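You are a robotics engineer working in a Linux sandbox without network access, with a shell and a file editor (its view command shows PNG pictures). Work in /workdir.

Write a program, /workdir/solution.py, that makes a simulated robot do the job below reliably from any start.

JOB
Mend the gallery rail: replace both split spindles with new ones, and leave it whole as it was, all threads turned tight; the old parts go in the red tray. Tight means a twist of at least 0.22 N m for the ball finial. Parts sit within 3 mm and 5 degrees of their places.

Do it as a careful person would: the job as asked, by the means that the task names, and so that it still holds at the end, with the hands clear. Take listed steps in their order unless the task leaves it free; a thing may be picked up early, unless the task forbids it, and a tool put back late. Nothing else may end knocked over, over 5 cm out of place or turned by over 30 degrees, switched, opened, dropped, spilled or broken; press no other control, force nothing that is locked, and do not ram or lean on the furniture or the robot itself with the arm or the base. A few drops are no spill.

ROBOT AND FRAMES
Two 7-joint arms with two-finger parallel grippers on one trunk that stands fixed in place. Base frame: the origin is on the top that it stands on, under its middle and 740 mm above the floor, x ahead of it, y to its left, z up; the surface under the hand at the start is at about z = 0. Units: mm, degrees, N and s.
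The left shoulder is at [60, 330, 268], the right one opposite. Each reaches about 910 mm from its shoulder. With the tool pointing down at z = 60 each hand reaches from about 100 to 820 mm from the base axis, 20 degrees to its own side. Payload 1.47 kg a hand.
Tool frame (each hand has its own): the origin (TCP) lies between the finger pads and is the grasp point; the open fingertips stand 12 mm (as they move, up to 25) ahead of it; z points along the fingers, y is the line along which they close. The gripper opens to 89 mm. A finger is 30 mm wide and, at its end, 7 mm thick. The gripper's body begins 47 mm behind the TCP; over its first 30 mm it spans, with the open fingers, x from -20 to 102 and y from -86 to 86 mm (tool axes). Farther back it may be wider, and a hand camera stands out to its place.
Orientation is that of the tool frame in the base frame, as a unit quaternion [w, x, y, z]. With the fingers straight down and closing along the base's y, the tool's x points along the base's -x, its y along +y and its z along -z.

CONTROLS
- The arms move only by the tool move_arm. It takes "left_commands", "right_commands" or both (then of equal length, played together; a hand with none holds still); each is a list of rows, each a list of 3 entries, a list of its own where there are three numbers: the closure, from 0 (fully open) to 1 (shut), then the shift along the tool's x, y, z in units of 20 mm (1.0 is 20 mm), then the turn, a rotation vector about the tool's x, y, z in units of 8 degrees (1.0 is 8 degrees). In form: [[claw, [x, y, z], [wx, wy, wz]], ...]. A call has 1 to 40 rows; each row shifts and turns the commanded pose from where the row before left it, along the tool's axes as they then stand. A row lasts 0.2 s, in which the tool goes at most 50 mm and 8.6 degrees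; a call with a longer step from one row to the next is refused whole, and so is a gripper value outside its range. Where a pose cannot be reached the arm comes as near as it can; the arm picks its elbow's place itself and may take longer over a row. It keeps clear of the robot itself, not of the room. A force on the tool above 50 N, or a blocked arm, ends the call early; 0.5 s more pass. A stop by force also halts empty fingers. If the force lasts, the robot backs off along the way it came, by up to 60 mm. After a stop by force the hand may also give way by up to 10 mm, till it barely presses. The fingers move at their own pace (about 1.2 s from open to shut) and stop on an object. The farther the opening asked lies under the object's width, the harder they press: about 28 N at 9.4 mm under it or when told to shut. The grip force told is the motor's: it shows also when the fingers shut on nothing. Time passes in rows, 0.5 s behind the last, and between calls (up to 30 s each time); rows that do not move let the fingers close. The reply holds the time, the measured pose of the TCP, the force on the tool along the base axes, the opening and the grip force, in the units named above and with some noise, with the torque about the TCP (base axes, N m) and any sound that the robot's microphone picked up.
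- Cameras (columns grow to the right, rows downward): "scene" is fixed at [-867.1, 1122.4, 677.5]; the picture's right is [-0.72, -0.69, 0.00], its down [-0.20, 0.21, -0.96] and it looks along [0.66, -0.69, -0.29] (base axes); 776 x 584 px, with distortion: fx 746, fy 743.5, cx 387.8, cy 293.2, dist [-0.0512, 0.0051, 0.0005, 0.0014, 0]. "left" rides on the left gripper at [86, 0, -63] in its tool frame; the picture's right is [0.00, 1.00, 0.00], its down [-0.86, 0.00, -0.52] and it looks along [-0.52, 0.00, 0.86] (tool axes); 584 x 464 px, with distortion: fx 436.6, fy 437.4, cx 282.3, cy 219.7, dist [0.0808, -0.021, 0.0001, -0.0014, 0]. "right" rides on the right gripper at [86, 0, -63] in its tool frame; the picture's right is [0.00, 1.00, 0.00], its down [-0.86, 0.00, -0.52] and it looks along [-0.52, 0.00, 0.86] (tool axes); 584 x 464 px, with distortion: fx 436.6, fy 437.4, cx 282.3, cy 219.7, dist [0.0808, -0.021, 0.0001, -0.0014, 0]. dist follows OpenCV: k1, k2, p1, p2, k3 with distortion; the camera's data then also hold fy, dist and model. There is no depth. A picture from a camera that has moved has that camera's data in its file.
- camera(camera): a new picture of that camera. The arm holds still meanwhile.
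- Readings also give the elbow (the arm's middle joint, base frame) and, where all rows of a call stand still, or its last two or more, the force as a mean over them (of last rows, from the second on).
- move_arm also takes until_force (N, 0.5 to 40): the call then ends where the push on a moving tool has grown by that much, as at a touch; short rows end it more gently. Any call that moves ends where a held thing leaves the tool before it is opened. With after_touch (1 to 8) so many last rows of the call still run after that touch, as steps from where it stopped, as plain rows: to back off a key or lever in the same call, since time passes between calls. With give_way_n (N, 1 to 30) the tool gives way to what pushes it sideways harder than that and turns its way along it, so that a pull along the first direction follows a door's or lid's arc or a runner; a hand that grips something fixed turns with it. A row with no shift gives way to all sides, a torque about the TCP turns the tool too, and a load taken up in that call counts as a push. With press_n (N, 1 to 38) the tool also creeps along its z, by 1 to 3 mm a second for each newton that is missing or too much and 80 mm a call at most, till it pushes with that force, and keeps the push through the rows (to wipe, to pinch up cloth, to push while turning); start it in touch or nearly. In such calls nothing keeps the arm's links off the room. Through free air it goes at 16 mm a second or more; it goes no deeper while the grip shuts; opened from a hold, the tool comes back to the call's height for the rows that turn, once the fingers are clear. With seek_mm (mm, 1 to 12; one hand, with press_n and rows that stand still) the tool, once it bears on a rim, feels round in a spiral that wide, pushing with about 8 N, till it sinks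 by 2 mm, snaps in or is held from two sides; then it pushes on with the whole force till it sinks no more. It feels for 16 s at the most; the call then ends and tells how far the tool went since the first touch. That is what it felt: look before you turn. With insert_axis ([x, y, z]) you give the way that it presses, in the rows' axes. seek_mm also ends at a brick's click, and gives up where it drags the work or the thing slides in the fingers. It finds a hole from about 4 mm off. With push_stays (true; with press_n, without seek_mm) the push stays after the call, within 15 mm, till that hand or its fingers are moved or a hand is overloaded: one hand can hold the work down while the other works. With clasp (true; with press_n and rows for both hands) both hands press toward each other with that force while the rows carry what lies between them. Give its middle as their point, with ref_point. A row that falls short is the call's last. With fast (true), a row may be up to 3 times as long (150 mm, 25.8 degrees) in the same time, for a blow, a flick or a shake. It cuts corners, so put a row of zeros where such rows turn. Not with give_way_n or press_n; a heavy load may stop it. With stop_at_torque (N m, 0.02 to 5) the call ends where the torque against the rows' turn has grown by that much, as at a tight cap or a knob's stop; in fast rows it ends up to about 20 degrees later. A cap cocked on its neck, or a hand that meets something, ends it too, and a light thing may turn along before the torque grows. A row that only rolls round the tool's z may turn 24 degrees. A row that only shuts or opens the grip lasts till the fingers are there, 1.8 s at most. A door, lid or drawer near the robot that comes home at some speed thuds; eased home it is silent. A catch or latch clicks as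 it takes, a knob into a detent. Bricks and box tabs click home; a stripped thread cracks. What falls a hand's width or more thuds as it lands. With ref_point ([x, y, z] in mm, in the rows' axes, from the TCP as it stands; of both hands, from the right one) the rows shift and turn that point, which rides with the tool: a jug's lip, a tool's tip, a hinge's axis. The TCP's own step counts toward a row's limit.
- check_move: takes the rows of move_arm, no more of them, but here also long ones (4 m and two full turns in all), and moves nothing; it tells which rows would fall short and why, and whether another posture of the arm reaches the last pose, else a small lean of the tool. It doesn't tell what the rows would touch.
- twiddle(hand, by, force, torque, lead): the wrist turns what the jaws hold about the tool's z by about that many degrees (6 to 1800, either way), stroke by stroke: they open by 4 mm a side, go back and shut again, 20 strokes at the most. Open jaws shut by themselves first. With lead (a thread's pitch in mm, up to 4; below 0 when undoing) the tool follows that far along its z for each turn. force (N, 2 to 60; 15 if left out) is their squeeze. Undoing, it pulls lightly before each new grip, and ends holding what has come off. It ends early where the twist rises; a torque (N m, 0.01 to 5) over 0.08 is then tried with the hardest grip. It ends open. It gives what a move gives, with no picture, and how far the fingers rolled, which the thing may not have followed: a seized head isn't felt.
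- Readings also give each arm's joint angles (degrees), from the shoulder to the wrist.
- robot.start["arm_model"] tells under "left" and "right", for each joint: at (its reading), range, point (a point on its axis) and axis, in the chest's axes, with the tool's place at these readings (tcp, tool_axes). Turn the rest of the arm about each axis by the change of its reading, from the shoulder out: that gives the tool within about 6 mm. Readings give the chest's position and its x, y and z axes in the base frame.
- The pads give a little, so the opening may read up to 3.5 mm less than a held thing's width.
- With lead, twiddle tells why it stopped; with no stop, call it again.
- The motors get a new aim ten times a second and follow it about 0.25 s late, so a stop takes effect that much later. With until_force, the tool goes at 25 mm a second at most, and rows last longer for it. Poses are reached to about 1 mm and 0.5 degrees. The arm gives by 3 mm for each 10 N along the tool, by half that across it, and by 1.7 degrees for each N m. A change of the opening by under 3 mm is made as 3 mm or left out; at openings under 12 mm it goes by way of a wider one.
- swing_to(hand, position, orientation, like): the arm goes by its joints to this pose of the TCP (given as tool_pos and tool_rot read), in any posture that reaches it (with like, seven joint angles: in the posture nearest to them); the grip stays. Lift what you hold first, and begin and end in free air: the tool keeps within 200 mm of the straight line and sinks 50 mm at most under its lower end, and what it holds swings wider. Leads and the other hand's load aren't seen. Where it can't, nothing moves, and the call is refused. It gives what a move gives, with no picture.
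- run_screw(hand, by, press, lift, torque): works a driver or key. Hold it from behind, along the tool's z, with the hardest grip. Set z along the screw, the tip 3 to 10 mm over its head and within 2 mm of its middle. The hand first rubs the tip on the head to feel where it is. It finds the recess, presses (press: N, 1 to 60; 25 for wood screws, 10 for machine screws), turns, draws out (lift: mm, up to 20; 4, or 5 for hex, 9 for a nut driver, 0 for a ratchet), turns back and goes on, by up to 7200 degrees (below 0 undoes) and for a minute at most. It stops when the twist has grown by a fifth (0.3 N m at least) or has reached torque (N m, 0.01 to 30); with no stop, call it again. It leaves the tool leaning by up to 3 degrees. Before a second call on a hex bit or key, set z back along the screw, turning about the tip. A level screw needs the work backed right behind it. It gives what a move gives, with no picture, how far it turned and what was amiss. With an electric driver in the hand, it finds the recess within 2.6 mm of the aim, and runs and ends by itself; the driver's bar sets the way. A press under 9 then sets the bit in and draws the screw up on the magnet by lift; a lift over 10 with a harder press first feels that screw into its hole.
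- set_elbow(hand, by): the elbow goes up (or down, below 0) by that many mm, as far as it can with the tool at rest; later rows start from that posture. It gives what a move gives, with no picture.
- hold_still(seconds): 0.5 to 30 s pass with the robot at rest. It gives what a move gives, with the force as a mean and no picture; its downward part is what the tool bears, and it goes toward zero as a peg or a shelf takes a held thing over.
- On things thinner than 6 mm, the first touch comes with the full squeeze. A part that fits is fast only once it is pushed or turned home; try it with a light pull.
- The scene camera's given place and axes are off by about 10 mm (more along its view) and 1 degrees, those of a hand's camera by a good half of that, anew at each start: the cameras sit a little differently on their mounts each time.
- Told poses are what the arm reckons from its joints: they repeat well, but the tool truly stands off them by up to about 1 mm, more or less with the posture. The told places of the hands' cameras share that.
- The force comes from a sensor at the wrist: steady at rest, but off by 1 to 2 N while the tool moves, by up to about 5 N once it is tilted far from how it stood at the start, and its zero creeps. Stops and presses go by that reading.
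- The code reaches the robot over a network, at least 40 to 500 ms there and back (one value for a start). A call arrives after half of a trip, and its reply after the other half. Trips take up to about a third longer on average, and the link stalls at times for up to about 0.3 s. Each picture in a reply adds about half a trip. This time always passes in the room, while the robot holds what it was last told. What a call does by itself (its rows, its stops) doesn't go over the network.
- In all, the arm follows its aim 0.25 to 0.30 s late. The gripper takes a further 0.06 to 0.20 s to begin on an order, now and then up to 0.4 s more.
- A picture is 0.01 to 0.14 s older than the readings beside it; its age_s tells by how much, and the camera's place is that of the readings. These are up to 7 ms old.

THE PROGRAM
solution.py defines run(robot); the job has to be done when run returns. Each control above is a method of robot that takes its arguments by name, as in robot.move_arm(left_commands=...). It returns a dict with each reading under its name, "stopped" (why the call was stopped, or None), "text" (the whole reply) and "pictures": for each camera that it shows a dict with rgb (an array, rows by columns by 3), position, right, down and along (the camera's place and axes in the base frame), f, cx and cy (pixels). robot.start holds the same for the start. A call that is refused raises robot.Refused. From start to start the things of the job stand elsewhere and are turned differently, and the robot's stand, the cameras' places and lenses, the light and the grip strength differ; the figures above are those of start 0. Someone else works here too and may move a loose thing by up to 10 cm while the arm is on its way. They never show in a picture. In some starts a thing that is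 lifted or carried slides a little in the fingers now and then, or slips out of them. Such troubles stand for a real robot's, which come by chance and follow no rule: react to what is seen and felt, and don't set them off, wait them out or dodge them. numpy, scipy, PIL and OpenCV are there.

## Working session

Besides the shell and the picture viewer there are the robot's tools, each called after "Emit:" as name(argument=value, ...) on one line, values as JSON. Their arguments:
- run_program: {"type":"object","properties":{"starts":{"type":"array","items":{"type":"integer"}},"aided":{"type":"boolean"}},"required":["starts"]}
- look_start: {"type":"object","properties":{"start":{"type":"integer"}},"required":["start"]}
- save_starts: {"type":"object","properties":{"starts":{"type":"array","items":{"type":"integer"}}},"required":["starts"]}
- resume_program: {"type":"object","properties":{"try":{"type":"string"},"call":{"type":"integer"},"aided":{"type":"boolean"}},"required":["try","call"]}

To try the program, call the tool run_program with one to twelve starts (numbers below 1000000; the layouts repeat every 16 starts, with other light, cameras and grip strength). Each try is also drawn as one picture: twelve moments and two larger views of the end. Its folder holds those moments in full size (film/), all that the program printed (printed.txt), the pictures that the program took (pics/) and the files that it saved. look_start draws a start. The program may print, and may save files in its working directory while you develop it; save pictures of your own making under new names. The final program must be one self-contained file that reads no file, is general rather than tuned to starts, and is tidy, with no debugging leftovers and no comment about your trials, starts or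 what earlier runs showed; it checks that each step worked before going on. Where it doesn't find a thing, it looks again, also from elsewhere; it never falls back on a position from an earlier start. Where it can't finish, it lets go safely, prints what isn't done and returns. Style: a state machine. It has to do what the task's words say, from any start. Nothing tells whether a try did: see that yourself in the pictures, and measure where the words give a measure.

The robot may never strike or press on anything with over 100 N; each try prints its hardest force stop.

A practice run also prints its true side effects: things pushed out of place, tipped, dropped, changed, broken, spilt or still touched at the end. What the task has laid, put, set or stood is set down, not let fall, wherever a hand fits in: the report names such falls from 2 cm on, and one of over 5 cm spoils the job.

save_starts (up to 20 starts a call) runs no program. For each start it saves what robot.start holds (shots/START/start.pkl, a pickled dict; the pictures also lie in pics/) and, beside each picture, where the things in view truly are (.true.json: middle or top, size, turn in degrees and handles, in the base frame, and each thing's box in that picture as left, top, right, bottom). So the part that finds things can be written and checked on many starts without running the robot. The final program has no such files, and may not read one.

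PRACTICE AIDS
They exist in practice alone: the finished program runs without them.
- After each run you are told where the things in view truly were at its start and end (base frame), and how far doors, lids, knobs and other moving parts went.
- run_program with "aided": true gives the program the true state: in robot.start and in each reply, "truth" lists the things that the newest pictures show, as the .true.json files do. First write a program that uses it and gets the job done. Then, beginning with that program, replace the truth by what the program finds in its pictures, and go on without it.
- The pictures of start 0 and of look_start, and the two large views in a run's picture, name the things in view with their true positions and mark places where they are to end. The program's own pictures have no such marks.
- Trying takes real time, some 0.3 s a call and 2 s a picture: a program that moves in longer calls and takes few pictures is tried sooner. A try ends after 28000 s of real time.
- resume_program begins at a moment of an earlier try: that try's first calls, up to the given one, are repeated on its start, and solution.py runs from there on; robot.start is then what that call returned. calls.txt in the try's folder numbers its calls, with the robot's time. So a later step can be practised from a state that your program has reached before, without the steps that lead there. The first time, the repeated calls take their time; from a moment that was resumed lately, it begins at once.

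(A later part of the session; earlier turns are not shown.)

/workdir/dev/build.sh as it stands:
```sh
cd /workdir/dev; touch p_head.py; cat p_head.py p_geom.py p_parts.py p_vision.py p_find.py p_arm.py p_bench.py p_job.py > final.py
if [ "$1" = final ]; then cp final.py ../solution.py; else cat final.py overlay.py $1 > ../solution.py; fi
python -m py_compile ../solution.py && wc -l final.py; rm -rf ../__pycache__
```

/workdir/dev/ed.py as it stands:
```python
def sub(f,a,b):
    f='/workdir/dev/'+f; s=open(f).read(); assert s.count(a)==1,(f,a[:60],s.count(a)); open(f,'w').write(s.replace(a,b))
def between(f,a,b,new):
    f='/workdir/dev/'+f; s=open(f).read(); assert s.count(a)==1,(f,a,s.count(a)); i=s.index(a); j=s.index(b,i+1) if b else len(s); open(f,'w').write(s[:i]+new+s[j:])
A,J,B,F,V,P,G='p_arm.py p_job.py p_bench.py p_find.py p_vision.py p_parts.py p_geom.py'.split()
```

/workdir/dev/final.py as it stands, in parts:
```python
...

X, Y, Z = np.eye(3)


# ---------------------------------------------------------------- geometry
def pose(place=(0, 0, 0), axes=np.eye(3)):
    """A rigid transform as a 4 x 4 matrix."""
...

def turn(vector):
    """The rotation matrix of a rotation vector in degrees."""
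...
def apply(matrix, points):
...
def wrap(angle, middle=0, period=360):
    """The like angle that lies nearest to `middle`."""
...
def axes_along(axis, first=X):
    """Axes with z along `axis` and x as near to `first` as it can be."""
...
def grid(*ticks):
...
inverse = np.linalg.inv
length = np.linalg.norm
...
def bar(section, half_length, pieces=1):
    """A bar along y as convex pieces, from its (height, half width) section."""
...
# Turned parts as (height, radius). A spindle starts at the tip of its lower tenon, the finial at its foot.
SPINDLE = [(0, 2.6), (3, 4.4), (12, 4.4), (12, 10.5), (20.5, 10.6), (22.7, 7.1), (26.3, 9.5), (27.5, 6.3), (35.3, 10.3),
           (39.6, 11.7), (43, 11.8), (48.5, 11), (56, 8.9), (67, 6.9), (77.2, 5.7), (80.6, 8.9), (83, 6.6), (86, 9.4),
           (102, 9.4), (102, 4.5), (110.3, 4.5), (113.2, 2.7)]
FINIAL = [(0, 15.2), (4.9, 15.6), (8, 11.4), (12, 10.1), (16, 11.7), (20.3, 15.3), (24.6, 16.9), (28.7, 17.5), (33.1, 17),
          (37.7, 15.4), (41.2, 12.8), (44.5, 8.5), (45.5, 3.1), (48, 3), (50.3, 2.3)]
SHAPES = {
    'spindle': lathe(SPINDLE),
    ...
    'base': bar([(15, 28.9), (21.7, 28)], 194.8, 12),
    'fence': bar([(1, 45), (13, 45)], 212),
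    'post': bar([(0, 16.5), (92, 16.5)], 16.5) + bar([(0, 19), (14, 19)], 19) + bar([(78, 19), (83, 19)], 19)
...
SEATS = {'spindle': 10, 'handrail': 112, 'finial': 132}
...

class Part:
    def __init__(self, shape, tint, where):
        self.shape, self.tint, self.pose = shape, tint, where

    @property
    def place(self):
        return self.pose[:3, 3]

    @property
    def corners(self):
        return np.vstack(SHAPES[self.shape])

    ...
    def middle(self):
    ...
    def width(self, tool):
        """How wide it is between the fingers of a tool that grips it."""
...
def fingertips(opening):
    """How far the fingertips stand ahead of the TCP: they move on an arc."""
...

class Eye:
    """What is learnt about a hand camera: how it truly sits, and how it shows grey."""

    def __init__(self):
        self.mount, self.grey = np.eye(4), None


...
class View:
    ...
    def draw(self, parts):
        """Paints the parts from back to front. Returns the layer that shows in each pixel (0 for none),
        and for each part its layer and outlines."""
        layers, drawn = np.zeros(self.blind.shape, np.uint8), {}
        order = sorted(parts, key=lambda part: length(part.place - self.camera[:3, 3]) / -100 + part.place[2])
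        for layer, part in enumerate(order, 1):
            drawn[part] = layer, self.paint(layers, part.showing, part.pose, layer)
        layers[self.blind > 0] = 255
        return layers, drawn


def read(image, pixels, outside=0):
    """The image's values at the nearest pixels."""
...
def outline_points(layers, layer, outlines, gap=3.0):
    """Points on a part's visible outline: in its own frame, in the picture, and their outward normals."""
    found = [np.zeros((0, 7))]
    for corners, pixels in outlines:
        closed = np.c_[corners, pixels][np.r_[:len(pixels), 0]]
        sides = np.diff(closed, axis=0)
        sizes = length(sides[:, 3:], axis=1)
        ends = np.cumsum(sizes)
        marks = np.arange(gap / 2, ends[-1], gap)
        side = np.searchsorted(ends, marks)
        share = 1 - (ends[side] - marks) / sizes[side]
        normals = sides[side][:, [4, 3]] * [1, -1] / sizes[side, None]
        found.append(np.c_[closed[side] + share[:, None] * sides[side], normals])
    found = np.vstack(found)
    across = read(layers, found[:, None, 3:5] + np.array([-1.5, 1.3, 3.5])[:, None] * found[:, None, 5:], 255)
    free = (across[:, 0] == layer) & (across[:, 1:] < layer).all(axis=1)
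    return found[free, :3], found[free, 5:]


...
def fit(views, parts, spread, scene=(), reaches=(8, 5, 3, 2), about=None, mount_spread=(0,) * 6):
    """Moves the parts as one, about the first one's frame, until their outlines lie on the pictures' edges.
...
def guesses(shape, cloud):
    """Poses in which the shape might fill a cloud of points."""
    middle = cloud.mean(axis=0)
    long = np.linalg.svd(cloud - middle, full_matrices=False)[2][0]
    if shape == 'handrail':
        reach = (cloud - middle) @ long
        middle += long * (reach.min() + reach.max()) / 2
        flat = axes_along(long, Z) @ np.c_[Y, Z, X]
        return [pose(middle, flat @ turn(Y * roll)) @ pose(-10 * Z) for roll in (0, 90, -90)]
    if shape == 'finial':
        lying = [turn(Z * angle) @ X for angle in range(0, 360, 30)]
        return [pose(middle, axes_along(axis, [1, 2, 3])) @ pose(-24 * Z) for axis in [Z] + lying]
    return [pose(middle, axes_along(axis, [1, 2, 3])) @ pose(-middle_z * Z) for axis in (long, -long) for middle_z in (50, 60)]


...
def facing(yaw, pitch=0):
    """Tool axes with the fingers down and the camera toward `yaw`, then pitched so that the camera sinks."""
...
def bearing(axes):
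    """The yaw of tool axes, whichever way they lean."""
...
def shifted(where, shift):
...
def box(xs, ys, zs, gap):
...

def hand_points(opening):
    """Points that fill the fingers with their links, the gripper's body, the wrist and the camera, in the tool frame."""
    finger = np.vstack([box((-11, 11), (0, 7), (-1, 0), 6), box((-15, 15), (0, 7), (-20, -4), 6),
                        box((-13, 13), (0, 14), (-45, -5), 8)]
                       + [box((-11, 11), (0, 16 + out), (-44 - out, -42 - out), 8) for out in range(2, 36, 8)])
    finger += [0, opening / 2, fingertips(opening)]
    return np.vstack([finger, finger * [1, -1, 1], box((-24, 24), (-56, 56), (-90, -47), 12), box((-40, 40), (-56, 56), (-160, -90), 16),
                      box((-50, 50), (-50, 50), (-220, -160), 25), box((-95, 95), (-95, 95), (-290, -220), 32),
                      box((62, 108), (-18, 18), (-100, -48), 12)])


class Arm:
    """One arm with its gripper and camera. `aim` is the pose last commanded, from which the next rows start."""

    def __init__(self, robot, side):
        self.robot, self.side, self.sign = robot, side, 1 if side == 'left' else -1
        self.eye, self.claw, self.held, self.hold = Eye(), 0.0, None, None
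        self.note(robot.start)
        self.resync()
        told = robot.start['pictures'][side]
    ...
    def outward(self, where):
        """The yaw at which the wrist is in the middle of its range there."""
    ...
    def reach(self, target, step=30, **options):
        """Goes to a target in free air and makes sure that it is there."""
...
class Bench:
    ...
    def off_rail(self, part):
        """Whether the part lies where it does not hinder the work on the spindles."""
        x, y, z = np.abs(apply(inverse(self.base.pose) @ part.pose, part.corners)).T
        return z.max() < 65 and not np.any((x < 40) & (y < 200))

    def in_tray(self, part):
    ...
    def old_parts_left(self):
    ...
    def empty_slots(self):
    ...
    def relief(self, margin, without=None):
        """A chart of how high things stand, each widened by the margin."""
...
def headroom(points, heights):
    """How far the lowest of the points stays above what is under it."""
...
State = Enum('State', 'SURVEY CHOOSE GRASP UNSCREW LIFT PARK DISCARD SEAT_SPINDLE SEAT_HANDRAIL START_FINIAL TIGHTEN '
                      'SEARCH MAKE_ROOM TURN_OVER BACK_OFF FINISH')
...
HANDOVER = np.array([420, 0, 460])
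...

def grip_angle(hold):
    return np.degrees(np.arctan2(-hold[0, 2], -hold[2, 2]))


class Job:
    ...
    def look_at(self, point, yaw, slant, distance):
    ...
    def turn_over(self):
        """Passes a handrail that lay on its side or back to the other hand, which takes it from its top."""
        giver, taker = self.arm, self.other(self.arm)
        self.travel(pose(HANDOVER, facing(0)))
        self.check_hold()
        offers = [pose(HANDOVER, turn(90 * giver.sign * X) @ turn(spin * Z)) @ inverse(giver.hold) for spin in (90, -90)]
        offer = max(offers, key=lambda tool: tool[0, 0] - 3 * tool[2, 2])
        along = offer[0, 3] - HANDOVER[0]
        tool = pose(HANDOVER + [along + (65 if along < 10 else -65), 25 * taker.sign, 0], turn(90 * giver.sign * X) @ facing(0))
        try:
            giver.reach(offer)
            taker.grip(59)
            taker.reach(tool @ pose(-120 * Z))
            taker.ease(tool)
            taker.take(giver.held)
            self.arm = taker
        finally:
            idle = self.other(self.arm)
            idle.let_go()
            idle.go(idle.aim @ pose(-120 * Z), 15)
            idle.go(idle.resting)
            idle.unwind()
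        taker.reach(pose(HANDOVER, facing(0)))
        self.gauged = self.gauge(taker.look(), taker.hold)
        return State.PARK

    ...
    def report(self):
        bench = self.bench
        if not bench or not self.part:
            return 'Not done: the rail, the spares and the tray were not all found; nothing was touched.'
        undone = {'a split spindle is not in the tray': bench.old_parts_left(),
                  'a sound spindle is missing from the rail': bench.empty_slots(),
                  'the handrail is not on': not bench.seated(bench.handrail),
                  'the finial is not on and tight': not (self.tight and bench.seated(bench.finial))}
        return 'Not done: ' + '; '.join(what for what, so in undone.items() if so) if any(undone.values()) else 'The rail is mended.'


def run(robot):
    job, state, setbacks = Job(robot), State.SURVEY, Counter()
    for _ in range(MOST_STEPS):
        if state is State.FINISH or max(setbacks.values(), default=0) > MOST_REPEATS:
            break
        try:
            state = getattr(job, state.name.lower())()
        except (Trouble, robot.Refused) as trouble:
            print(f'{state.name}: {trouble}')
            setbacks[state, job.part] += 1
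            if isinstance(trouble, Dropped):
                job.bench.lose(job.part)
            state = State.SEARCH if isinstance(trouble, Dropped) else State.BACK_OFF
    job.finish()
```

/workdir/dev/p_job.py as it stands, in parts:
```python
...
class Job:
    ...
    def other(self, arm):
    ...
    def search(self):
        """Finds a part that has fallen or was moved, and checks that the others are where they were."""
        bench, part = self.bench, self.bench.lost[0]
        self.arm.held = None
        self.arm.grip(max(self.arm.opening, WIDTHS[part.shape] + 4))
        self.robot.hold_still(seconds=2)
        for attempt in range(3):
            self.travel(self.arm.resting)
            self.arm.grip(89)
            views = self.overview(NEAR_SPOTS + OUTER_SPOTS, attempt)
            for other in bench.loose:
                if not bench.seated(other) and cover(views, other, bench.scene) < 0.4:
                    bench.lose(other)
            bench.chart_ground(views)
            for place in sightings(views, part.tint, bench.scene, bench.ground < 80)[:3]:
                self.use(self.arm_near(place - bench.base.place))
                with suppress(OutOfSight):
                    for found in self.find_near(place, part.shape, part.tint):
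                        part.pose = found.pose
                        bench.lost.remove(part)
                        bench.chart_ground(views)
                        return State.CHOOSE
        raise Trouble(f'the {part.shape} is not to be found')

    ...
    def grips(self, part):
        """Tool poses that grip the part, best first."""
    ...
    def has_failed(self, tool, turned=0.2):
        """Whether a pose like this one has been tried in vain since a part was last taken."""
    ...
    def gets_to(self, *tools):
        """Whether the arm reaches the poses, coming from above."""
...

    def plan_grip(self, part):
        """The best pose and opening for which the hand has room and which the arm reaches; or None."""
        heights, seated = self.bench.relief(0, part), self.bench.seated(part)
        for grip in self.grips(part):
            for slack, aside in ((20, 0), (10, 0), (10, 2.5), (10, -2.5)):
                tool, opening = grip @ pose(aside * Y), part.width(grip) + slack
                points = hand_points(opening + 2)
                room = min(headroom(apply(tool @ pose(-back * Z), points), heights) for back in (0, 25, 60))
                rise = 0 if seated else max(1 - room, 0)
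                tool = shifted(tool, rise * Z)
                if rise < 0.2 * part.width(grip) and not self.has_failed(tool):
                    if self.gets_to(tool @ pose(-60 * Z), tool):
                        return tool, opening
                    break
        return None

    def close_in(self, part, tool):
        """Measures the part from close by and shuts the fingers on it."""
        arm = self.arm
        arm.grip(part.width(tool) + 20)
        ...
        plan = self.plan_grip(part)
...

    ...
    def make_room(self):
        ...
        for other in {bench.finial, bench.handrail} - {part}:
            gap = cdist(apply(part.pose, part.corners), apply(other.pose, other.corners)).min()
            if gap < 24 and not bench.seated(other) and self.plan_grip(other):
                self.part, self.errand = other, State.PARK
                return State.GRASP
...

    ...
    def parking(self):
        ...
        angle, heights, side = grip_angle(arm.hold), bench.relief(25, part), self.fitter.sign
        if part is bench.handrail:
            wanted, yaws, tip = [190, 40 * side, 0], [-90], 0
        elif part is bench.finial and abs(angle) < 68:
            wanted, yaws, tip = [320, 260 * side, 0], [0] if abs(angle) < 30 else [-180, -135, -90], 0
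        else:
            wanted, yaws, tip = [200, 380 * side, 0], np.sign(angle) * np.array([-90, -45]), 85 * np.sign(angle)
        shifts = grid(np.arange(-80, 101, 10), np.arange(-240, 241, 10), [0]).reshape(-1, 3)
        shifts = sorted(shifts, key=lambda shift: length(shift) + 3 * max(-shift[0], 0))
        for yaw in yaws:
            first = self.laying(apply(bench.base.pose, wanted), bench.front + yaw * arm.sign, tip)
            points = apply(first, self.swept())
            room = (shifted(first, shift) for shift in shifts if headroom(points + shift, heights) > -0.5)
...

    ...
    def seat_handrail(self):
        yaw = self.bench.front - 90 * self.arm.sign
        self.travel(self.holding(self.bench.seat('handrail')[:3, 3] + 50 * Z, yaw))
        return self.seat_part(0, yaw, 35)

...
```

View /workdir/view/m.png

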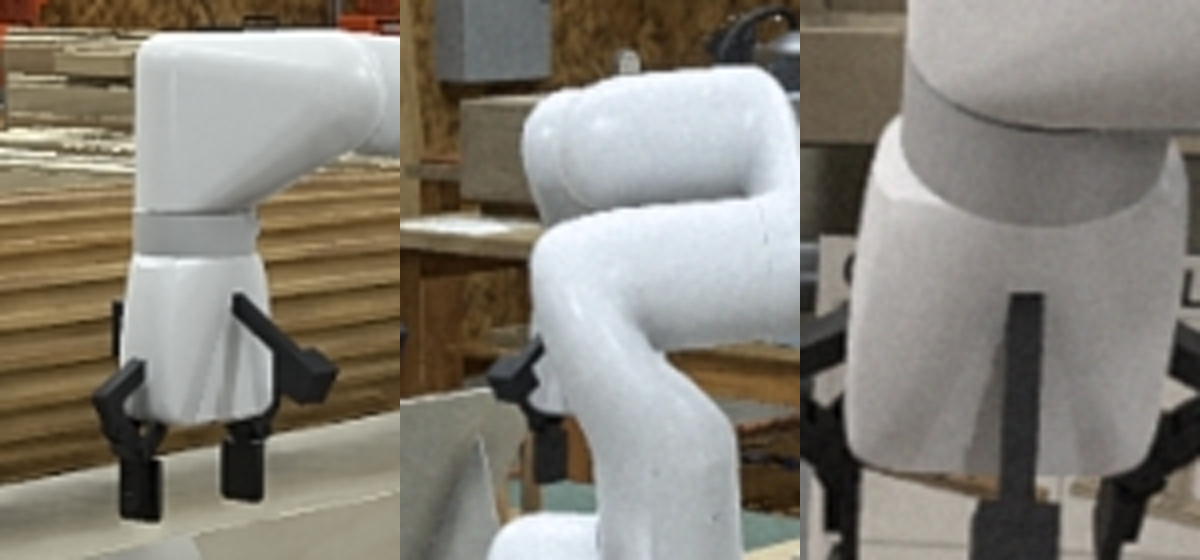

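View /workdir/runs/026_start17/film/09_1218s.png

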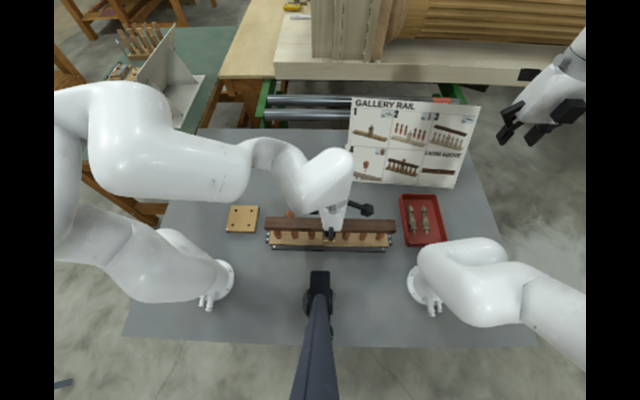

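```bash
cd /workdir && python - <<'E'
exec(open('dev/ed.py').read())
# 1 handrail keeps its ends
sub(J,"""                        part.pose = found.pose
""","""                        reverse = part is bench.handrail and found.pose[:3, 1] @ bench.base.pose[:3, 1] < 0
                        part.pose = found.pose @ pose(axes=turn(180 * Z * reverse))
""")
between(J,"        if part is bench.handrail:\n            wanted, yaws","        shifts = grid(",
"""        if part is bench.handrail:
            wanted, tip = [190, 40 * side, 0], 0
            yaws = np.sign(arm.hold[0, 1]) * np.array([90, -90])
        elif part is bench.finial and abs(angle) < 68:
            wanted, tip = [320, 260 * side, 0], 0
            yaws = arm.sign * np.array([0] if abs(angle) < 30 else [-180, -135, -90])
        else:
            wanted, tip = [200, 380 * side, 0], 85 * np.sign(angle)
            yaws = arm.sign * np.sign(angle) * np.array([-90, -45])
""")
sub(J,"bench.front + yaw * arm.sign, tip)\n            points","bench.front + yaw, tip)\n            points")
sub(J,"        yaw = self.bench.front - 90 * self.arm.sign\n","        yaw = self.bench.front + 90 * np.sign(self.arm.hold[0, 1])\n")
# 2 make room
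sub(J,"""            gap = cdist(apply(part.pose, part.corners), apply(other.pose, other.corners)).min()
            if gap < 24 and not bench.seated(other) and self.plan_grip(other):
""","""            gap = cdist(*(apply(one.pose, one.corners)[:, :2] for one in (part, other))).min()
            if gap < 24 and self.plan_grip(other):
""")
sub(B,"np.any((x < 40) & (y < 200))","np.any((x < 46) & (y < 216))")
# 3 plan_grip
between(J,"    def plan_grip(self, part):","    def close_in(",
'''    def plan_grip(self, part):
        """The best pose and opening for which the hand has room and which the arm reaches; or None."""
        heights, seated = self.bench.relief(0, part), self.bench.seated(part)
        for grip in self.grips(part):
            options = []
            for slack, aside in ((20, 0), (10, 0), (10, 2.5), (10, -2.5)):
                tool, opening = grip @ pose(aside * Y), part.width(grip) + slack
                points = hand_points(opening + 2)
                room = min(headroom(apply(tool @ pose(-back * Z), points), heights) for back in (0, 25, 60))
                rise = 0 if seated else max(1 - room, 0)
                options.append((rise + len(options) / 2, rise, shifted(tool, rise * Z), opening))
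            _, rise, tool, opening = min(options, key=lambda option: option[0])
            if rise < 0.2 * part.width(grip) and not self.has_failed(tool) and self.gets_to(tool @ pose(-60 * Z), tool):
                return tool, opening
        return None

''')
sub(P,"bar([(1, 45), (13, 45)], 212)","bar([(1, 45), (14, 45)], 212)")
E
sh dev/build.sh inj.py; cat dev/g9.py | head -40; cat dev/g11.py | head -30
```

```text
1440 final.py
exec(open('/workdir/dev/h2.py').read())
# replay grips and rakes on the states at which a lying part was found
def state(R,i):
    b=bench_of(R,i); b.lost=[]
    k=i-1
    while R.D[k-1]['tag']=='SEARCH': k-=1
    js=list(range(k,k+10))
    b.chart_ground([R.view(k) for k in js])
    return b
IM=[]
for name in sys.argv[1:]:
    R=Run(name); D=R.D; seen=[]
    for i in range(1,len(D)):
        if D[i]['tag']=='CHOOSE' and D[i-1]['tag']=='SEARCH':
            b=state(R,i)
            for p in b.loose:
                if (lean(p.pose)>30 and not (p.tint=='split' and b.in_tray(p))) and not any(length(p.middle-q)<5 for q in seen):
                    seen.append(p.middle)
                    j=fake_job(b,'right' if p.tint=='split' else 'left'); j.failed=[]
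                    t0=time.time(); g=j.plan_grip(p); s=f"{name[4:]} {p.shape[:4]} {p.middle.round()} h{heading(p.pose[:,2]):.0f} l{lean(p.pose):.0f}: "
                    if g: s+=f"grip {g[0][:3,3].round()} ang {grip_angle(inverse(g[0])@p.pose):.0f} o{g[1]:.0f}"
                    else:
                        r=j.rakes(p); s+=f"rakes {len(r)} "+(f"tip {apply(r[0][0],25*Z).round()} stroke {r[0][1][:2].round()}" if r else '')
                    if not g and len(IM)<12:
                        H=b.relief(0); c=np.rint(cells(p.middle)).astype(int); im=cv2.applyColorMap(np.clip(np.sqrt(H)*15,0,255).astype(np.uint8),cv2.COLORMAP_JET)[::-1,::-1][20:330,100:560].copy(); cv2.circle(im,(699-c[0]-100,379-c[1]-20),4,(255,255,255),1); cv2.putText(im,s[:30],(2,12),0,0.45,(255,255,255)); IM.append(im)
                    print(s,f'{time.time()-t0:.1f}s',flush=True)

while len(IM)%3: IM.append(IM[0]*0)
cv2.imwrite('/workdir/view/m.png',np.vstack([np.hstack(IM[i:i+3]) for i in range(0,len(IM),3)]))
exec(open('/workdir/dev/h2.py').read())
IM=[]
for name in sys.argv[1:]:
    R=Run(name); D=R.D; old={s:[d['grey'] for d in D if d['side']==s][0] for s in R.eyes}
    vs={}
    for k in (4,0,1,7,2,3,5,6,8,9):
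        d=D[k]; vs[k]=View(d['pic'],R.eyes[d['side']],pose(d['p'],d['R']),d['open'])
    allv=list(vs.values()); near=allv[:6]
    i=[k for k,d in enumerate(D) if d['tag']=='CHOOSE'][0]; b=bench_of(R,i)
    s=f"{name[4:]} d {R.eyes['left'].grey-old['left']} {R.eyes['right'].grey-old['right']}"
    w,sz=flat_pose(patches(allv,'dark',125)[0]); s+=f" rail {(w[:2,3]-b.base.place[:2]).round()} {sz[1]:.0f}"
    true=b.tray.place; j=fake_job(b); j.find_tray(near); s+=f" tray {(b.tray.place-true)[:2].round()}"
    for side in R.eyes: R.eyes[side].mount=[d['mount'] for d in D if d['side']==side][-1]
    j.find_tray(near); s+=f" {(b.tray.place-true)[:2].round()}"
    sp=b.spindles; b.spindles=sp[:6]; s+=f" spares {[tuple((p.mean(axis=0)-b.base.place)[:2].astype(int).tolist()) for p in patches(near,'new',50,b.scene,least=150)]}"; b.spindles=sp
    b.chart_ground(allv); print(s)
    im=cv2.applyColorMap(np.clip(np.sqrt(b.relief(0))*15,0,255).astype(np.uint8),cv2.COLORMAP_JET)[::-1,::-1]; IM.append(cv2.resize(im,None,fx=.5,fy=.5))
while len(IM)%4: IM.append(IM[0]*0)
cv2.imwrite('/workdir/view/m.png',np.vstack([np.hstack(IM[i:i+4]) for i in range(0,len(IM),4)]))
```

```bash
cd /workdir && python - <<'E'
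exec(open('dev/ed.py').read())
sub(J,"            if gap < 24 and self.plan_grip(other):\n","            if gap < 24 and part.middle[2] < SEATS['handrail'] and self.plan_grip(other):\n")
E
sh dev/build.sh inj.py; cat dev/h2.py; grep -H " tray " runs/026_start*/log.txt | cut -c1-120
```

```text
1440 final.py
import pickle,time,glob,sys,os
for f in ['p_geom','p_parts','p_vision','p_find','p_arm','p_bench']: exec(open(f'/workdir/dev/{f}.py').read())
exec(open('/workdir/dev/h.py').read().split("def truth")[1].join(['def truth','']))
np.set_printoptions(precision=2,suppress=True,linewidth=170)
class Run:
    def __init__(s,name): s.D=pickle.load(open(f'/workdir/runs/{name}/data.pkl','rb')); s.eyes={'left':Eye(),'right':Eye()}
    def view(s,i):
        d=s.D[i]; e=s.eyes[d['side']]; e.mount=d['mount']; e.grey=d['grey']; return View(d['pic'],e,pose(d['p'],d['R']),d['open'])
    def parts(s,i): return [Part(*p) for p in s.D[i]['parts']]
exec(open('/workdir/dev/p_job.py').read())
def bench_of(R,i):
    P=R.parts(i); b=Bench(P[0].pose); b.spindles=[p for p in P if p.shape=='spindle']
    for p in P:
        if p.shape in('handrail','finial','tray'): setattr(b,p.shape,p)
    return b
def fake_job(b,side='left'):
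    j=Job.__new__(Job); a=Arm.__new__(Arm); a.side=side; a.sign=1 if side=='left' else -1; a.yaw=0; a.held=None; a.opening=38; a.aim=pose([300,0,300],facing(0)); a.reaches=lambda *t:True
    j.arm=a; j.bench=b; return j
runs/026_start11/log.txt:[65]  tray [ 277.4 -242.6    0.    -0.    -0.   -90.2]
runs/026_start11/log.txt:[125]  tray [ 274.8 -246.8    0.    -0.    -0.   -90.1]
runs/026_start12/log.txt:[81]  tray [ 278.2 -242.2    0.     0.     0.   -89.4]
runs/026_start12/log.txt:[150]  tray [ 274.8 -245.4    0.     0.     0.   -89.8]
runs/026_start13/log.txt:[62]  tray [ 273.9 -248.7    0.    -0.    -0.   -90.6]
runs/026_start13/log.txt:[120]  tray [ 273.7 -244.5    0.     0.     0.   -90. ]
runs/026_start14/log.txt:[66]  tray [ 278.6 -239.5    0.    -0.    -0.   -90.7]
runs/026_start14/log.txt:[124]  tray [ 273.2 -245.8    0.    -0.    -0.   -90.1]
runs/026_start14/log.txt:[940]  tray [ 273.3 -246.     0.    -0.    -0.   -90.3]
runs/026_start15/log.txt:[57]  tray [ 269.3 -241.9    0.    -0.    -0.   -90.2]
runs/026_start15/log.txt:[108]  tray [ 272.7 -246.3    0.     0.     0.   -90. ]
runs/026_start16/log.txt:[58]  tray [ 272.8 -343.1    0.    -0.    -0.   -90.1]
runs/026_start16/log.txt:[111]  tray [ 275.4 -345.6    0.    -0.    -0.   -90. ]
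runs/026_start17/log.txt:[70]  tray [ 278.9 -340.9    0.     0.     0.   -89.8]
runs/026_start17/log.txt:[133]  tray [ 274.1 -347.3    0.     0.     0.   -89.9]
runs/026_start8/log.txt:[69]  tray [ 273.9 -291.8    0.     0.     0.   -89.9]
runs/026_start8/log.txt:[131]  tray [ 274.3 -295.8    0.    -0.    -0.   -90.3]
```

```bash
cd /workdir && awk 'length>120{print FILENAME":"FNR": "length}' dev/p_*.py | wc -l; grep -n '.\{121,\}' dev/p_*.py | cut -c1-200; python -m pyflakes dev/final.py 2>&1 | head
```

```text
29
dev/p_arm.py:45:    """Points that fill the fingers with their links, the gripper's body, the wrist and the camera, in the tool frame."""
dev/p_arm.py:50:    return np.vstack([finger, finger * [1, -1, 1], box((-24, 24), (-56, 56), (-90, -47), 12), box((-40, 40), (-56, 56), (-160, -90), 16),
dev/p_arm.py:77:        self.aim, self.yaw = self.tool, wrap(bearing(self.tool[:3, :3]), self.outward(self.tool) + self.sign * self.roll)
dev/p_bench.py:84:        support = fit(views, [part], np.multiply(spread, [1, 1, 1, tips, tips, 1]), self.scene, (3, 2), pose(part.middle))
dev/p_bench.py:90:        """Heights of all that is not modelled: the spares' stand is low, anything broad is tall, the rest a steep mound."""
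dev/p_find.py:19:    explained, hidden = (ndimage.binary_dilation(np.isin(layers, some + [255]), iterations=4) for some in (alike, alike + tall))
dev/p_find.py:73:    return [pose(middle, axes_along(axis, [1, 2, 3])) @ pose(-middle_z * Z) for axis in (long, -long) for middle_z in (50, 60)]
dev/p_find.py:98:    space = grid(np.arange(-half, half, step) + near[0], np.arange(-half, half, step) + near[1], np.arange(1, 190, step))
dev/p_find.py:106:        support = [fit(views, [part], (8, 8, 8, 12, roll, 12), [*scene, *found], (14, 10, 7, 5, 3, 2, 2)) * (part.lowest > -5)
dev/p_job.py:17:LYING_GRIPS = [(60, 94, (-6, 0, 18)), (75, 94, (-3, 0, 16)), (90, 94, (0, 0, 15)), (-90, 94, (0, 0, 15)), (90, 43, (0, 0, 14)),
dev/p_job.py:18:               (-90, 43, (0, 0, 14)), (-60, 94, (6, 0, 18)), (120, 94, (6, 0, 18)), (60, 43, (-6, 0, 17)), (120, 43, (6, 0, 17)),
dev/p_job.py:21:    ('spindle', 'new'): [(20, 90, (0, 0, 0)), (40, 92, (0, 0, 6)), (55, 92, (0, 0, 8)), (0, 90, (0, 0, 0))] + LYING_GRIPS,
dev/p_job.py:23:    ('finial', 'new'): [(0, 28.5, (0, 0, -1.5)), (-62, 28.5, (3, 0, 12)), (90, 28.5, (0, 0, 9)), (-90, 28.5, (0, 0, 9))],
dev/p_job.py:96:        """Pictures of these spots, on both sides of the table, from high up; each further attempt looks from another side."""
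dev/p_job.py:173:        views = [self.look_at(apply(bench.base.pose, [0, 40 * side, 75]), bench.front + 15 * side, 48, 320) for side in (1, -1)]
dev/p_job.py:249:                     for rank, (angle, height, at) in enumerate(GRIPS[part.shape, part.tint]) for spin in range(0, 360, 15)]
dev/p_job.py:317:        """Tool poses with the shut fingertips low behind the part, each with the stroke that pushes it into the open."""
dev/p_job.py:331:        return [entry[1:] for entry in sorted(rated, key=lambda entry: entry[0]) if not self.has_failed(entry[1], np.inf)]
dev/p_job.py:334:        """Frees a fallen part that the fingers cannot get round: moves a neighbour away, or rakes the part into the open."""
dev/p_job.py:398:        suits = {State.SEAT_SPINDLE: -5 < angle < 65 and length(arm.hold[:3, 3]) > 80, State.DISCARD: 15 < abs(angle) < 125,
dev/p_job.py:407:        offers = [pose(HANDOVER, turn(90 * giver.sign * X) @ turn(spin * Z)) @ inverse(giver.hold) for spin in (90, -90)]
dev/p_job.py:410:        tool = pose(HANDOVER + [along + (65 if along < 10 else -65), 25 * taker.sign, 0], turn(90 * giver.sign * X) @ facing(0))
dev/p_job.py:490:        others = [part.middle for part in bench.spindles if part is not arm.held and bench.in_tray(part)] or [bench.base.place]
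dev/p_job.py:640:        return 'Not done: ' + '; '.join(what for what, so in undone.items() if so) if any(undone.values()) else 'The rail is mended.'
dev/p_parts.py:9:FINIAL = [(0, 15.2), (4.9, 15.6), (8, 11.4), (12, 10.1), (16, 11.7), (20.3, 15.3), (24.6, 16.9), (28.7, 17.5), (33.1, 17),
dev/p_parts.py:26:TINTS = {'grey': [(-0.01, -0.01), (0.01, 0.01)], 'split': [(0.09, 0.18), (0.13, 0.23)], 'pale': [(0.17, 0.26), (0.23, 0.36)],
dev/p_parts.py:63:        if np.hypot(across, along) > (0.044 if self.shape == 'spindle' else 0.2) or (self.shape == 'handrail' and abs(along) > 0.02):
dev/p_vision.py:39:            finger = np.array([(x, opening / 2 + y, z) for x in (-16, 16) for y, z in [(-2, tip), (11, tip), (-2, -30), (38, -30)]])
dev/p_vision.py:166:            values -= np.linalg.solve(slopes.T @ (trust[:, None] * slopes) + np.eye(len(values)), slopes.T @ (trust * miss) + values)
python3.13: No module named pyflakes
```

```bash
cd /workdir && python - <<'E'
exec(open('dev/ed.py').read())
open('dev/p_head.py','w').write('''"""Mends the gallery rail: replaces both split spindles with new ones and puts the old ones in the red tray.

The job is a state machine (see State and Job). After SURVEY, each errand starts from CHOOSE, which looks the rail
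over and picks what is still to do:

    finial off           GRASP, UNSCREW, LIFT, PARK
    handrail off         GRASP, LIFT, PARK
    split spindle out    GRASP, LIFT, DISCARD
    new spindle in       GRASP, LIFT, SEAT_SPINDLE
    handrail on          GRASP, LIFT, SEAT_HANDRAIL
    finial on            GRASP, LIFT, START_FINIAL, TIGHTEN

A part that has fallen or was moved leads to SEARCH, and from there, if the way it lies asks for it, to MAKE_ROOM or
TURN_OVER. Any other failed check leads to BACK_OFF. Things are measured by fitting the outlines of their shapes to
the pictures of the hand cameras. Units are mm, degrees and N.
"""
''')
# arm
between(A,"def hand_points(opening):","class Arm:",'''def hand_points(opening):
    """Points that fill the fingers with their links, the gripper's body, the wrist and the camera (tool frame)."""
    pad = [box((-11, 11), (0, 7), (-1, 0), 6), box((-15, 15), (0, 7), (-20, -4), 6),
           box((-13, 13), (0, 14), (-45, -5), 8)]
    links = [box((-11, 11), (0, 16 + out), (-44 - out, -42 - out), 8) for out in range(2, 36, 8)]
    finger = np.vstack(pad + links) + [0, opening / 2, fingertips(opening)]
    body = [box((-24, 24), (-56, 56), (-90, -47), 12), box((-40, 40), (-56, 56), (-160, -90), 16)]
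    wrist = [box((-50, 50), (-50, 50), (-220, -160), 25), box((-95, 95), (-95, 95), (-290, -220), 32)]
    camera = box((62, 108), (-18, 18), (-100, -48), 12)
    return np.vstack([finger, finger * [1, -1, 1], *body, *wrist, camera])


''')
sub(A,"        self.aim, self.yaw = self.tool, wrap(bearing(self.tool[:3, :3]), self.outward(self.tool) + self.sign * self.roll)\n",
"        self.aim = self.tool\n        self.yaw = wrap(bearing(self.tool[:3, :3]), self.outward(self.tool) + self.sign * self.roll)\n")
# bench
sub(B,"""        support = fit(views, [part], np.multiply(spread, [1, 1, 1, tips, tips, 1]), self.scene, (3, 2), pose(part.middle))
""","""        spread = np.multiply(spread, [1, 1, 1, tips, tips, 1])
        support = fit(views, [part], spread, self.scene, (3, 2), pose(part.middle))
""")
sub(B,'''"""Heights of all that is not modelled: the spares' stand is low, anything broad is tall, the rest a steep mound."""''',
'''"""Heights of all that has no model: the spares' stand is low, anything broad is tall, the rest a mound."""''')
# find
sub(F,"""    explained, hidden = (ndimage.binary_dilation(np.isin(layers, some + [255]), iterations=4) for some in (alike, alike + tall))
""","""    explained, hidden = (ndimage.binary_dilation(np.isin(layers, some + [BLIND]), iterations=4)
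                         for some in (alike, alike + tall))
""")
sub(V,"        layers[self.blind > 0] = 255\n","        layers[self.blind > 0] = BLIND\n")
sub(V,"found[:, None, 5:], 255)","found[:, None, 5:], BLIND)")
sub(V,"class Eye:","BLIND = 255  # the layer of pixels that are outside the picture or behind the fingers\n\n\nclass Eye:")
sub(F,"""    return [pose(middle, axes_along(axis, [1, 2, 3])) @ pose(-middle_z * Z) for axis in (long, -long) for middle_z in (50, 60)]
""","""    return [pose(middle, axes_along(axis, ASKEW)) @ pose(-up * Z) for axis in (long, -long) for up in (50, 60)]
""")
sub(F,"axes_along(axis, [1, 2, 3])) @ pose(-24 * Z)","axes_along(axis, ASKEW)) @ pose(-24 * Z)")
sub(G,"X, Y, Z = np.eye(3)\n","X, Y, Z = np.eye(3)\nASKEW = X + 2 * Y + 3 * Z\n")
sub(F,"""    space = grid(np.arange(-half, half, step) + near[0], np.arange(-half, half, step) + near[1], np.arange(1, 190, step))
""","""    ticks = np.arange(-half, half, step)
    space = grid(near[0] + ticks, near[1] + ticks, np.arange(1, 190, step))
""")
sub(F,"""        support = [fit(views, [part], (8, 8, 8, 12, roll, 12), [*scene, *found], (14, 10, 7, 5, 3, 2, 2)) * (part.lowest > -5)
                   for part in tried]
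""","""        support = [fit(views, [part], (8, 8, 8, 12, roll, 12), [*scene, *found], (14, 10, 7, 5, 3, 2, 2))
                   * (part.lowest > -5) for part in tried]
""")
# parts
between(P,"SPINDLE = [","SHAPES = {","""SPINDLE = [(0, 2.6), (3, 4.4), (12, 4.4), (12, 10.5), (20.5, 10.6), (22.7, 7.1), (26.3, 9.5), (27.5, 6.3),
           (35.3, 10.3), (39.6, 11.7), (43, 11.8), (48.5, 11), (56, 8.9), (67, 6.9), (77.2, 5.7), (80.6, 8.9),
           (83, 6.6), (86, 9.4), (102, 9.4), (102, 4.5), (110.3, 4.5), (113.2, 2.7)]
FINIAL = [(0, 15.2), (4.9, 15.6), (8, 11.4), (12, 10.1), (16, 11.7), (20.3, 15.3), (24.6, 16.9), (28.7, 17.5),
          (33.1, 17), (37.7, 15.4), (41.2, 12.8), (44.5, 8.5), (45.5, 3.1), (48, 3), (50.3, 2.3)]
""")
between(P,"TINTS = {","class Part:","""TINTS = {
    'grey': [(-0.01, -0.01), (0.01, 0.01)],
    'split': [(0.09, 0.18), (0.13, 0.23)],
    'pale': [(0.17, 0.26), (0.23, 0.36)],
    'dark': [(0.17, 0.10), (0.32, 0.30)],
    'new': [(0.36, 0.25), (0.48, 0.43)],
    'red': [(0.5, 0.07), (1.2, 0.3)],
}


""")
sub(P,"""class Part:
""",'''class Part:
    """A thing of a known shape and tint, and where it is."""

''')
sub(P,"""        if np.hypot(across, along) > (0.044 if self.shape == 'spindle' else 0.2) or (self.shape == 'handrail' and abs(along) > 0.02):
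            return False
""","""        doubt = 0.044 if self.shape == 'spindle' else 0.2
        if np.hypot(across, along) > doubt or (self.shape == 'handrail' and abs(along) > 0.02):
            return False
""")
# vision
sub(V,"""            finger = np.array([(x, opening / 2 + y, z) for x in (-16, 16) for y, z in [(-2, tip), (11, tip), (-2, -30), (38, -30)]])
""","""            section = [(-2, tip), (11, tip), (-2, -30), (38, -30)]
            finger = np.array([(x, opening / 2 + y, z) for x in (-16, 16) for y, z in section])
""")
sub(V,"""            values -= np.linalg.solve(slopes.T @ (trust[:, None] * slopes) + np.eye(len(values)), slopes.T @ (trust * miss) + values)
""","""            stiffness = slopes.T @ (trust[:, None] * slopes) + np.eye(len(values))
            values -= np.linalg.solve(stiffness, slopes.T @ (trust * miss) + values)
""")
# job
between(J,"LYING_GRIPS = [","def grip_angle","""STANDING_GRIPS = [(20, 90, (0, 0, 0)), (40, 92, (0, 0, 6)), (55, 92, (0, 0, 8)), (0, 90, (0, 0, 0))]
LYING_GRIPS = [(60, 94, (-6, 0, 18)), (75, 94, (-3, 0, 16)), (90, 94, (0, 0, 15)), (-90, 94, (0, 0, 15)),
               (90, 43, (0, 0, 14)), (-90, 43, (0, 0, 14)), (-60, 94, (6, 0, 18)), (120, 94, (6, 0, 18)),
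               (60, 43, (-6, 0, 17)), (120, 43, (6, 0, 17)), (90, 12, (0, 0, 14)), (-90, 12, (0, 0, 14)),
               (120, 14, (6, 0, 17))]
GRIPS = {
    ('spindle', 'new'): STANDING_GRIPS + LYING_GRIPS,
    ('spindle', 'split'): [(55, 90, (0, 0, 3)), *LYING_GRIPS[:3], (30, 90, (0, 0, 3)), *LYING_GRIPS[3:]],
    ('finial', 'new'): [(0, 28.5, (0, 0, -1.5)), (-62, 28.5, (3, 0, 12)), (90, 28.5, (0, 0, 9)),
                        (-90, 28.5, (0, 0, 9))],
}


""")
sub(J,'''"""Pictures of these spots, on both sides of the table, from high up; each further attempt looks from another side."""''',
'''"""Pictures of these spots on both halves of the table, from high up; each attempt looks from another side."""''')
sub(J,"""        views = [self.look_at(apply(bench.base.pose, [0, 40 * side, 75]), bench.front + 15 * side, 48, 320) for side in (1, -1)]
""","""        views = [self.look_at(apply(bench.base.pose, [0, 40 * side, 75]), bench.front + 15 * side, 48, 320)
                 for side in (1, -1)]
""")
sub(J,"""                     for rank, (angle, height, at) in enumerate(GRIPS[part.shape, part.tint]) for spin in range(0, 360, 15)]
""","""                     for rank, (angle, height, at) in enumerate(GRIPS[part.shape, part.tint])
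                     for spin in range(0, 360, 15)]
""")
sub(J,'''"""Tool poses with the shut fingertips low behind the part, each with the stroke that pushes it into the open."""''',
'''"""Tool poses with the shut fingertips low behind the part, each with a stroke that pushes it into the open."""''')
sub(J,"""        return [entry[1:] for entry in sorted(rated, key=lambda entry: entry[0]) if not self.has_failed(entry[1], np.inf)]
""","""        rated.sort(key=lambda entry: entry[0])
        return [(tool, stroke) for _, tool, stroke in rated if not self.has_failed(tool, np.inf)]
""")
sub(J,'''"""Frees a fallen part that the fingers cannot get round: moves a neighbour away, or rakes the part into the open."""''',
'''"""Frees a part that the fingers cannot get round: moves a neighbour away, or rakes the part into the open."""''')
sub(J,"""        suits = {State.SEAT_SPINDLE: -5 < angle < 65 and length(arm.hold[:3, 3]) > 80, State.DISCARD: 15 < abs(angle) < 125,
                 State.START_FINIAL: abs(angle) < 5, State.SEAT_HANDRAIL: abs(arm.hold[0, 3]) < 35}
""","""        suits = {State.DISCARD: 15 < abs(angle) < 125,
                 State.SEAT_SPINDLE: -5 < angle < 65 and length(arm.hold[:3, 3]) > 80,
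                 State.SEAT_HANDRAIL: abs(arm.hold[0, 3]) < 35,
                 State.START_FINIAL: abs(angle) < 5}
""")
between(J,"        offers = [pose(HANDOVER","        try:\n            giver.reach(offer)","""        sideways = turn(90 * giver.sign * X)
        offers = [pose(HANDOVER, sideways @ turn(spin * Z)) @ inverse(giver.hold) for spin in (90, -90)]
        offer = max(offers, key=lambda tool: tool[0, 0] - 3 * tool[2, 2])
        along = offer[0, 3] - HANDOVER[0]
        along += 65 if along < 10 else -65
        tool = pose(HANDOVER + [along, 25 * taker.sign, 0], sideways @ facing(0))
""")
sub(J,"""        others = [part.middle for part in bench.spindles if part is not arm.held and bench.in_tray(part)] or [bench.base.place]
        lane = max(apply(tray.pose, [[22, 0, 4], [-22, 0, 4]]), key=lambda place: length(place - others[0]))
""","""        others = [part.middle for part in bench.spindles if part is not arm.held and bench.in_tray(part)]
        shunned = others[0] if others else bench.base.place
        lane = max(apply(tray.pose, [[22, 0, 4], [-22, 0, 4]]), key=lambda place: length(place - shunned))
""")
between(J,"        undone = {'a split","\n\ndef run(robot)","""        faults = {'a split spindle is not in the tray': bench.old_parts_left(),
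                  'a sound spindle is missing from the rail': bench.empty_slots(),
                  'the handrail is not on': not bench.seated(bench.handrail),
                  'the finial is not on and tight': not (self.tight and bench.seated(bench.finial))}
        undone = [what for what, so in faults.items() if so]
        return f'Not done: {"; ".join(undone)}.' if undone else 'The rail is mended.'
""")
E
sh dev/build.sh inj.py; grep -n '.\{121,\}' dev/p_*.py | cut -c1-200
python - <<'E'
import ast,re
s=open('/workdir/dev/final.py').read(); t=ast.parse(s)
names=set()
for n in ast.walk(t):
    if isinstance(n,(ast.FunctionDef,ast.ClassDef)): names.add(n.name)
    if isinstance(n,ast.Name) and isinstance(n.ctx,ast.Store): names.add(n.id)
    if isinstance(n,ast.Attribute) and isinstance(n.ctx,ast.Store): names.add(n.attr)
    if isinstance(n,ast.alias): names.add(n.asname or n.name)
print([n for n in names if len(re.findall(r'\b'+n+r'\b',s))<2])
E
```

```text
1488 final.py
['survey', 'lift', 'unscrew', 'grasp', 'choose', 'make_room', 'run', 'start_finial', 'seat_handrail', 'discard', 'search', 'tighten', 'turn_over', 'seat_spindle']
```

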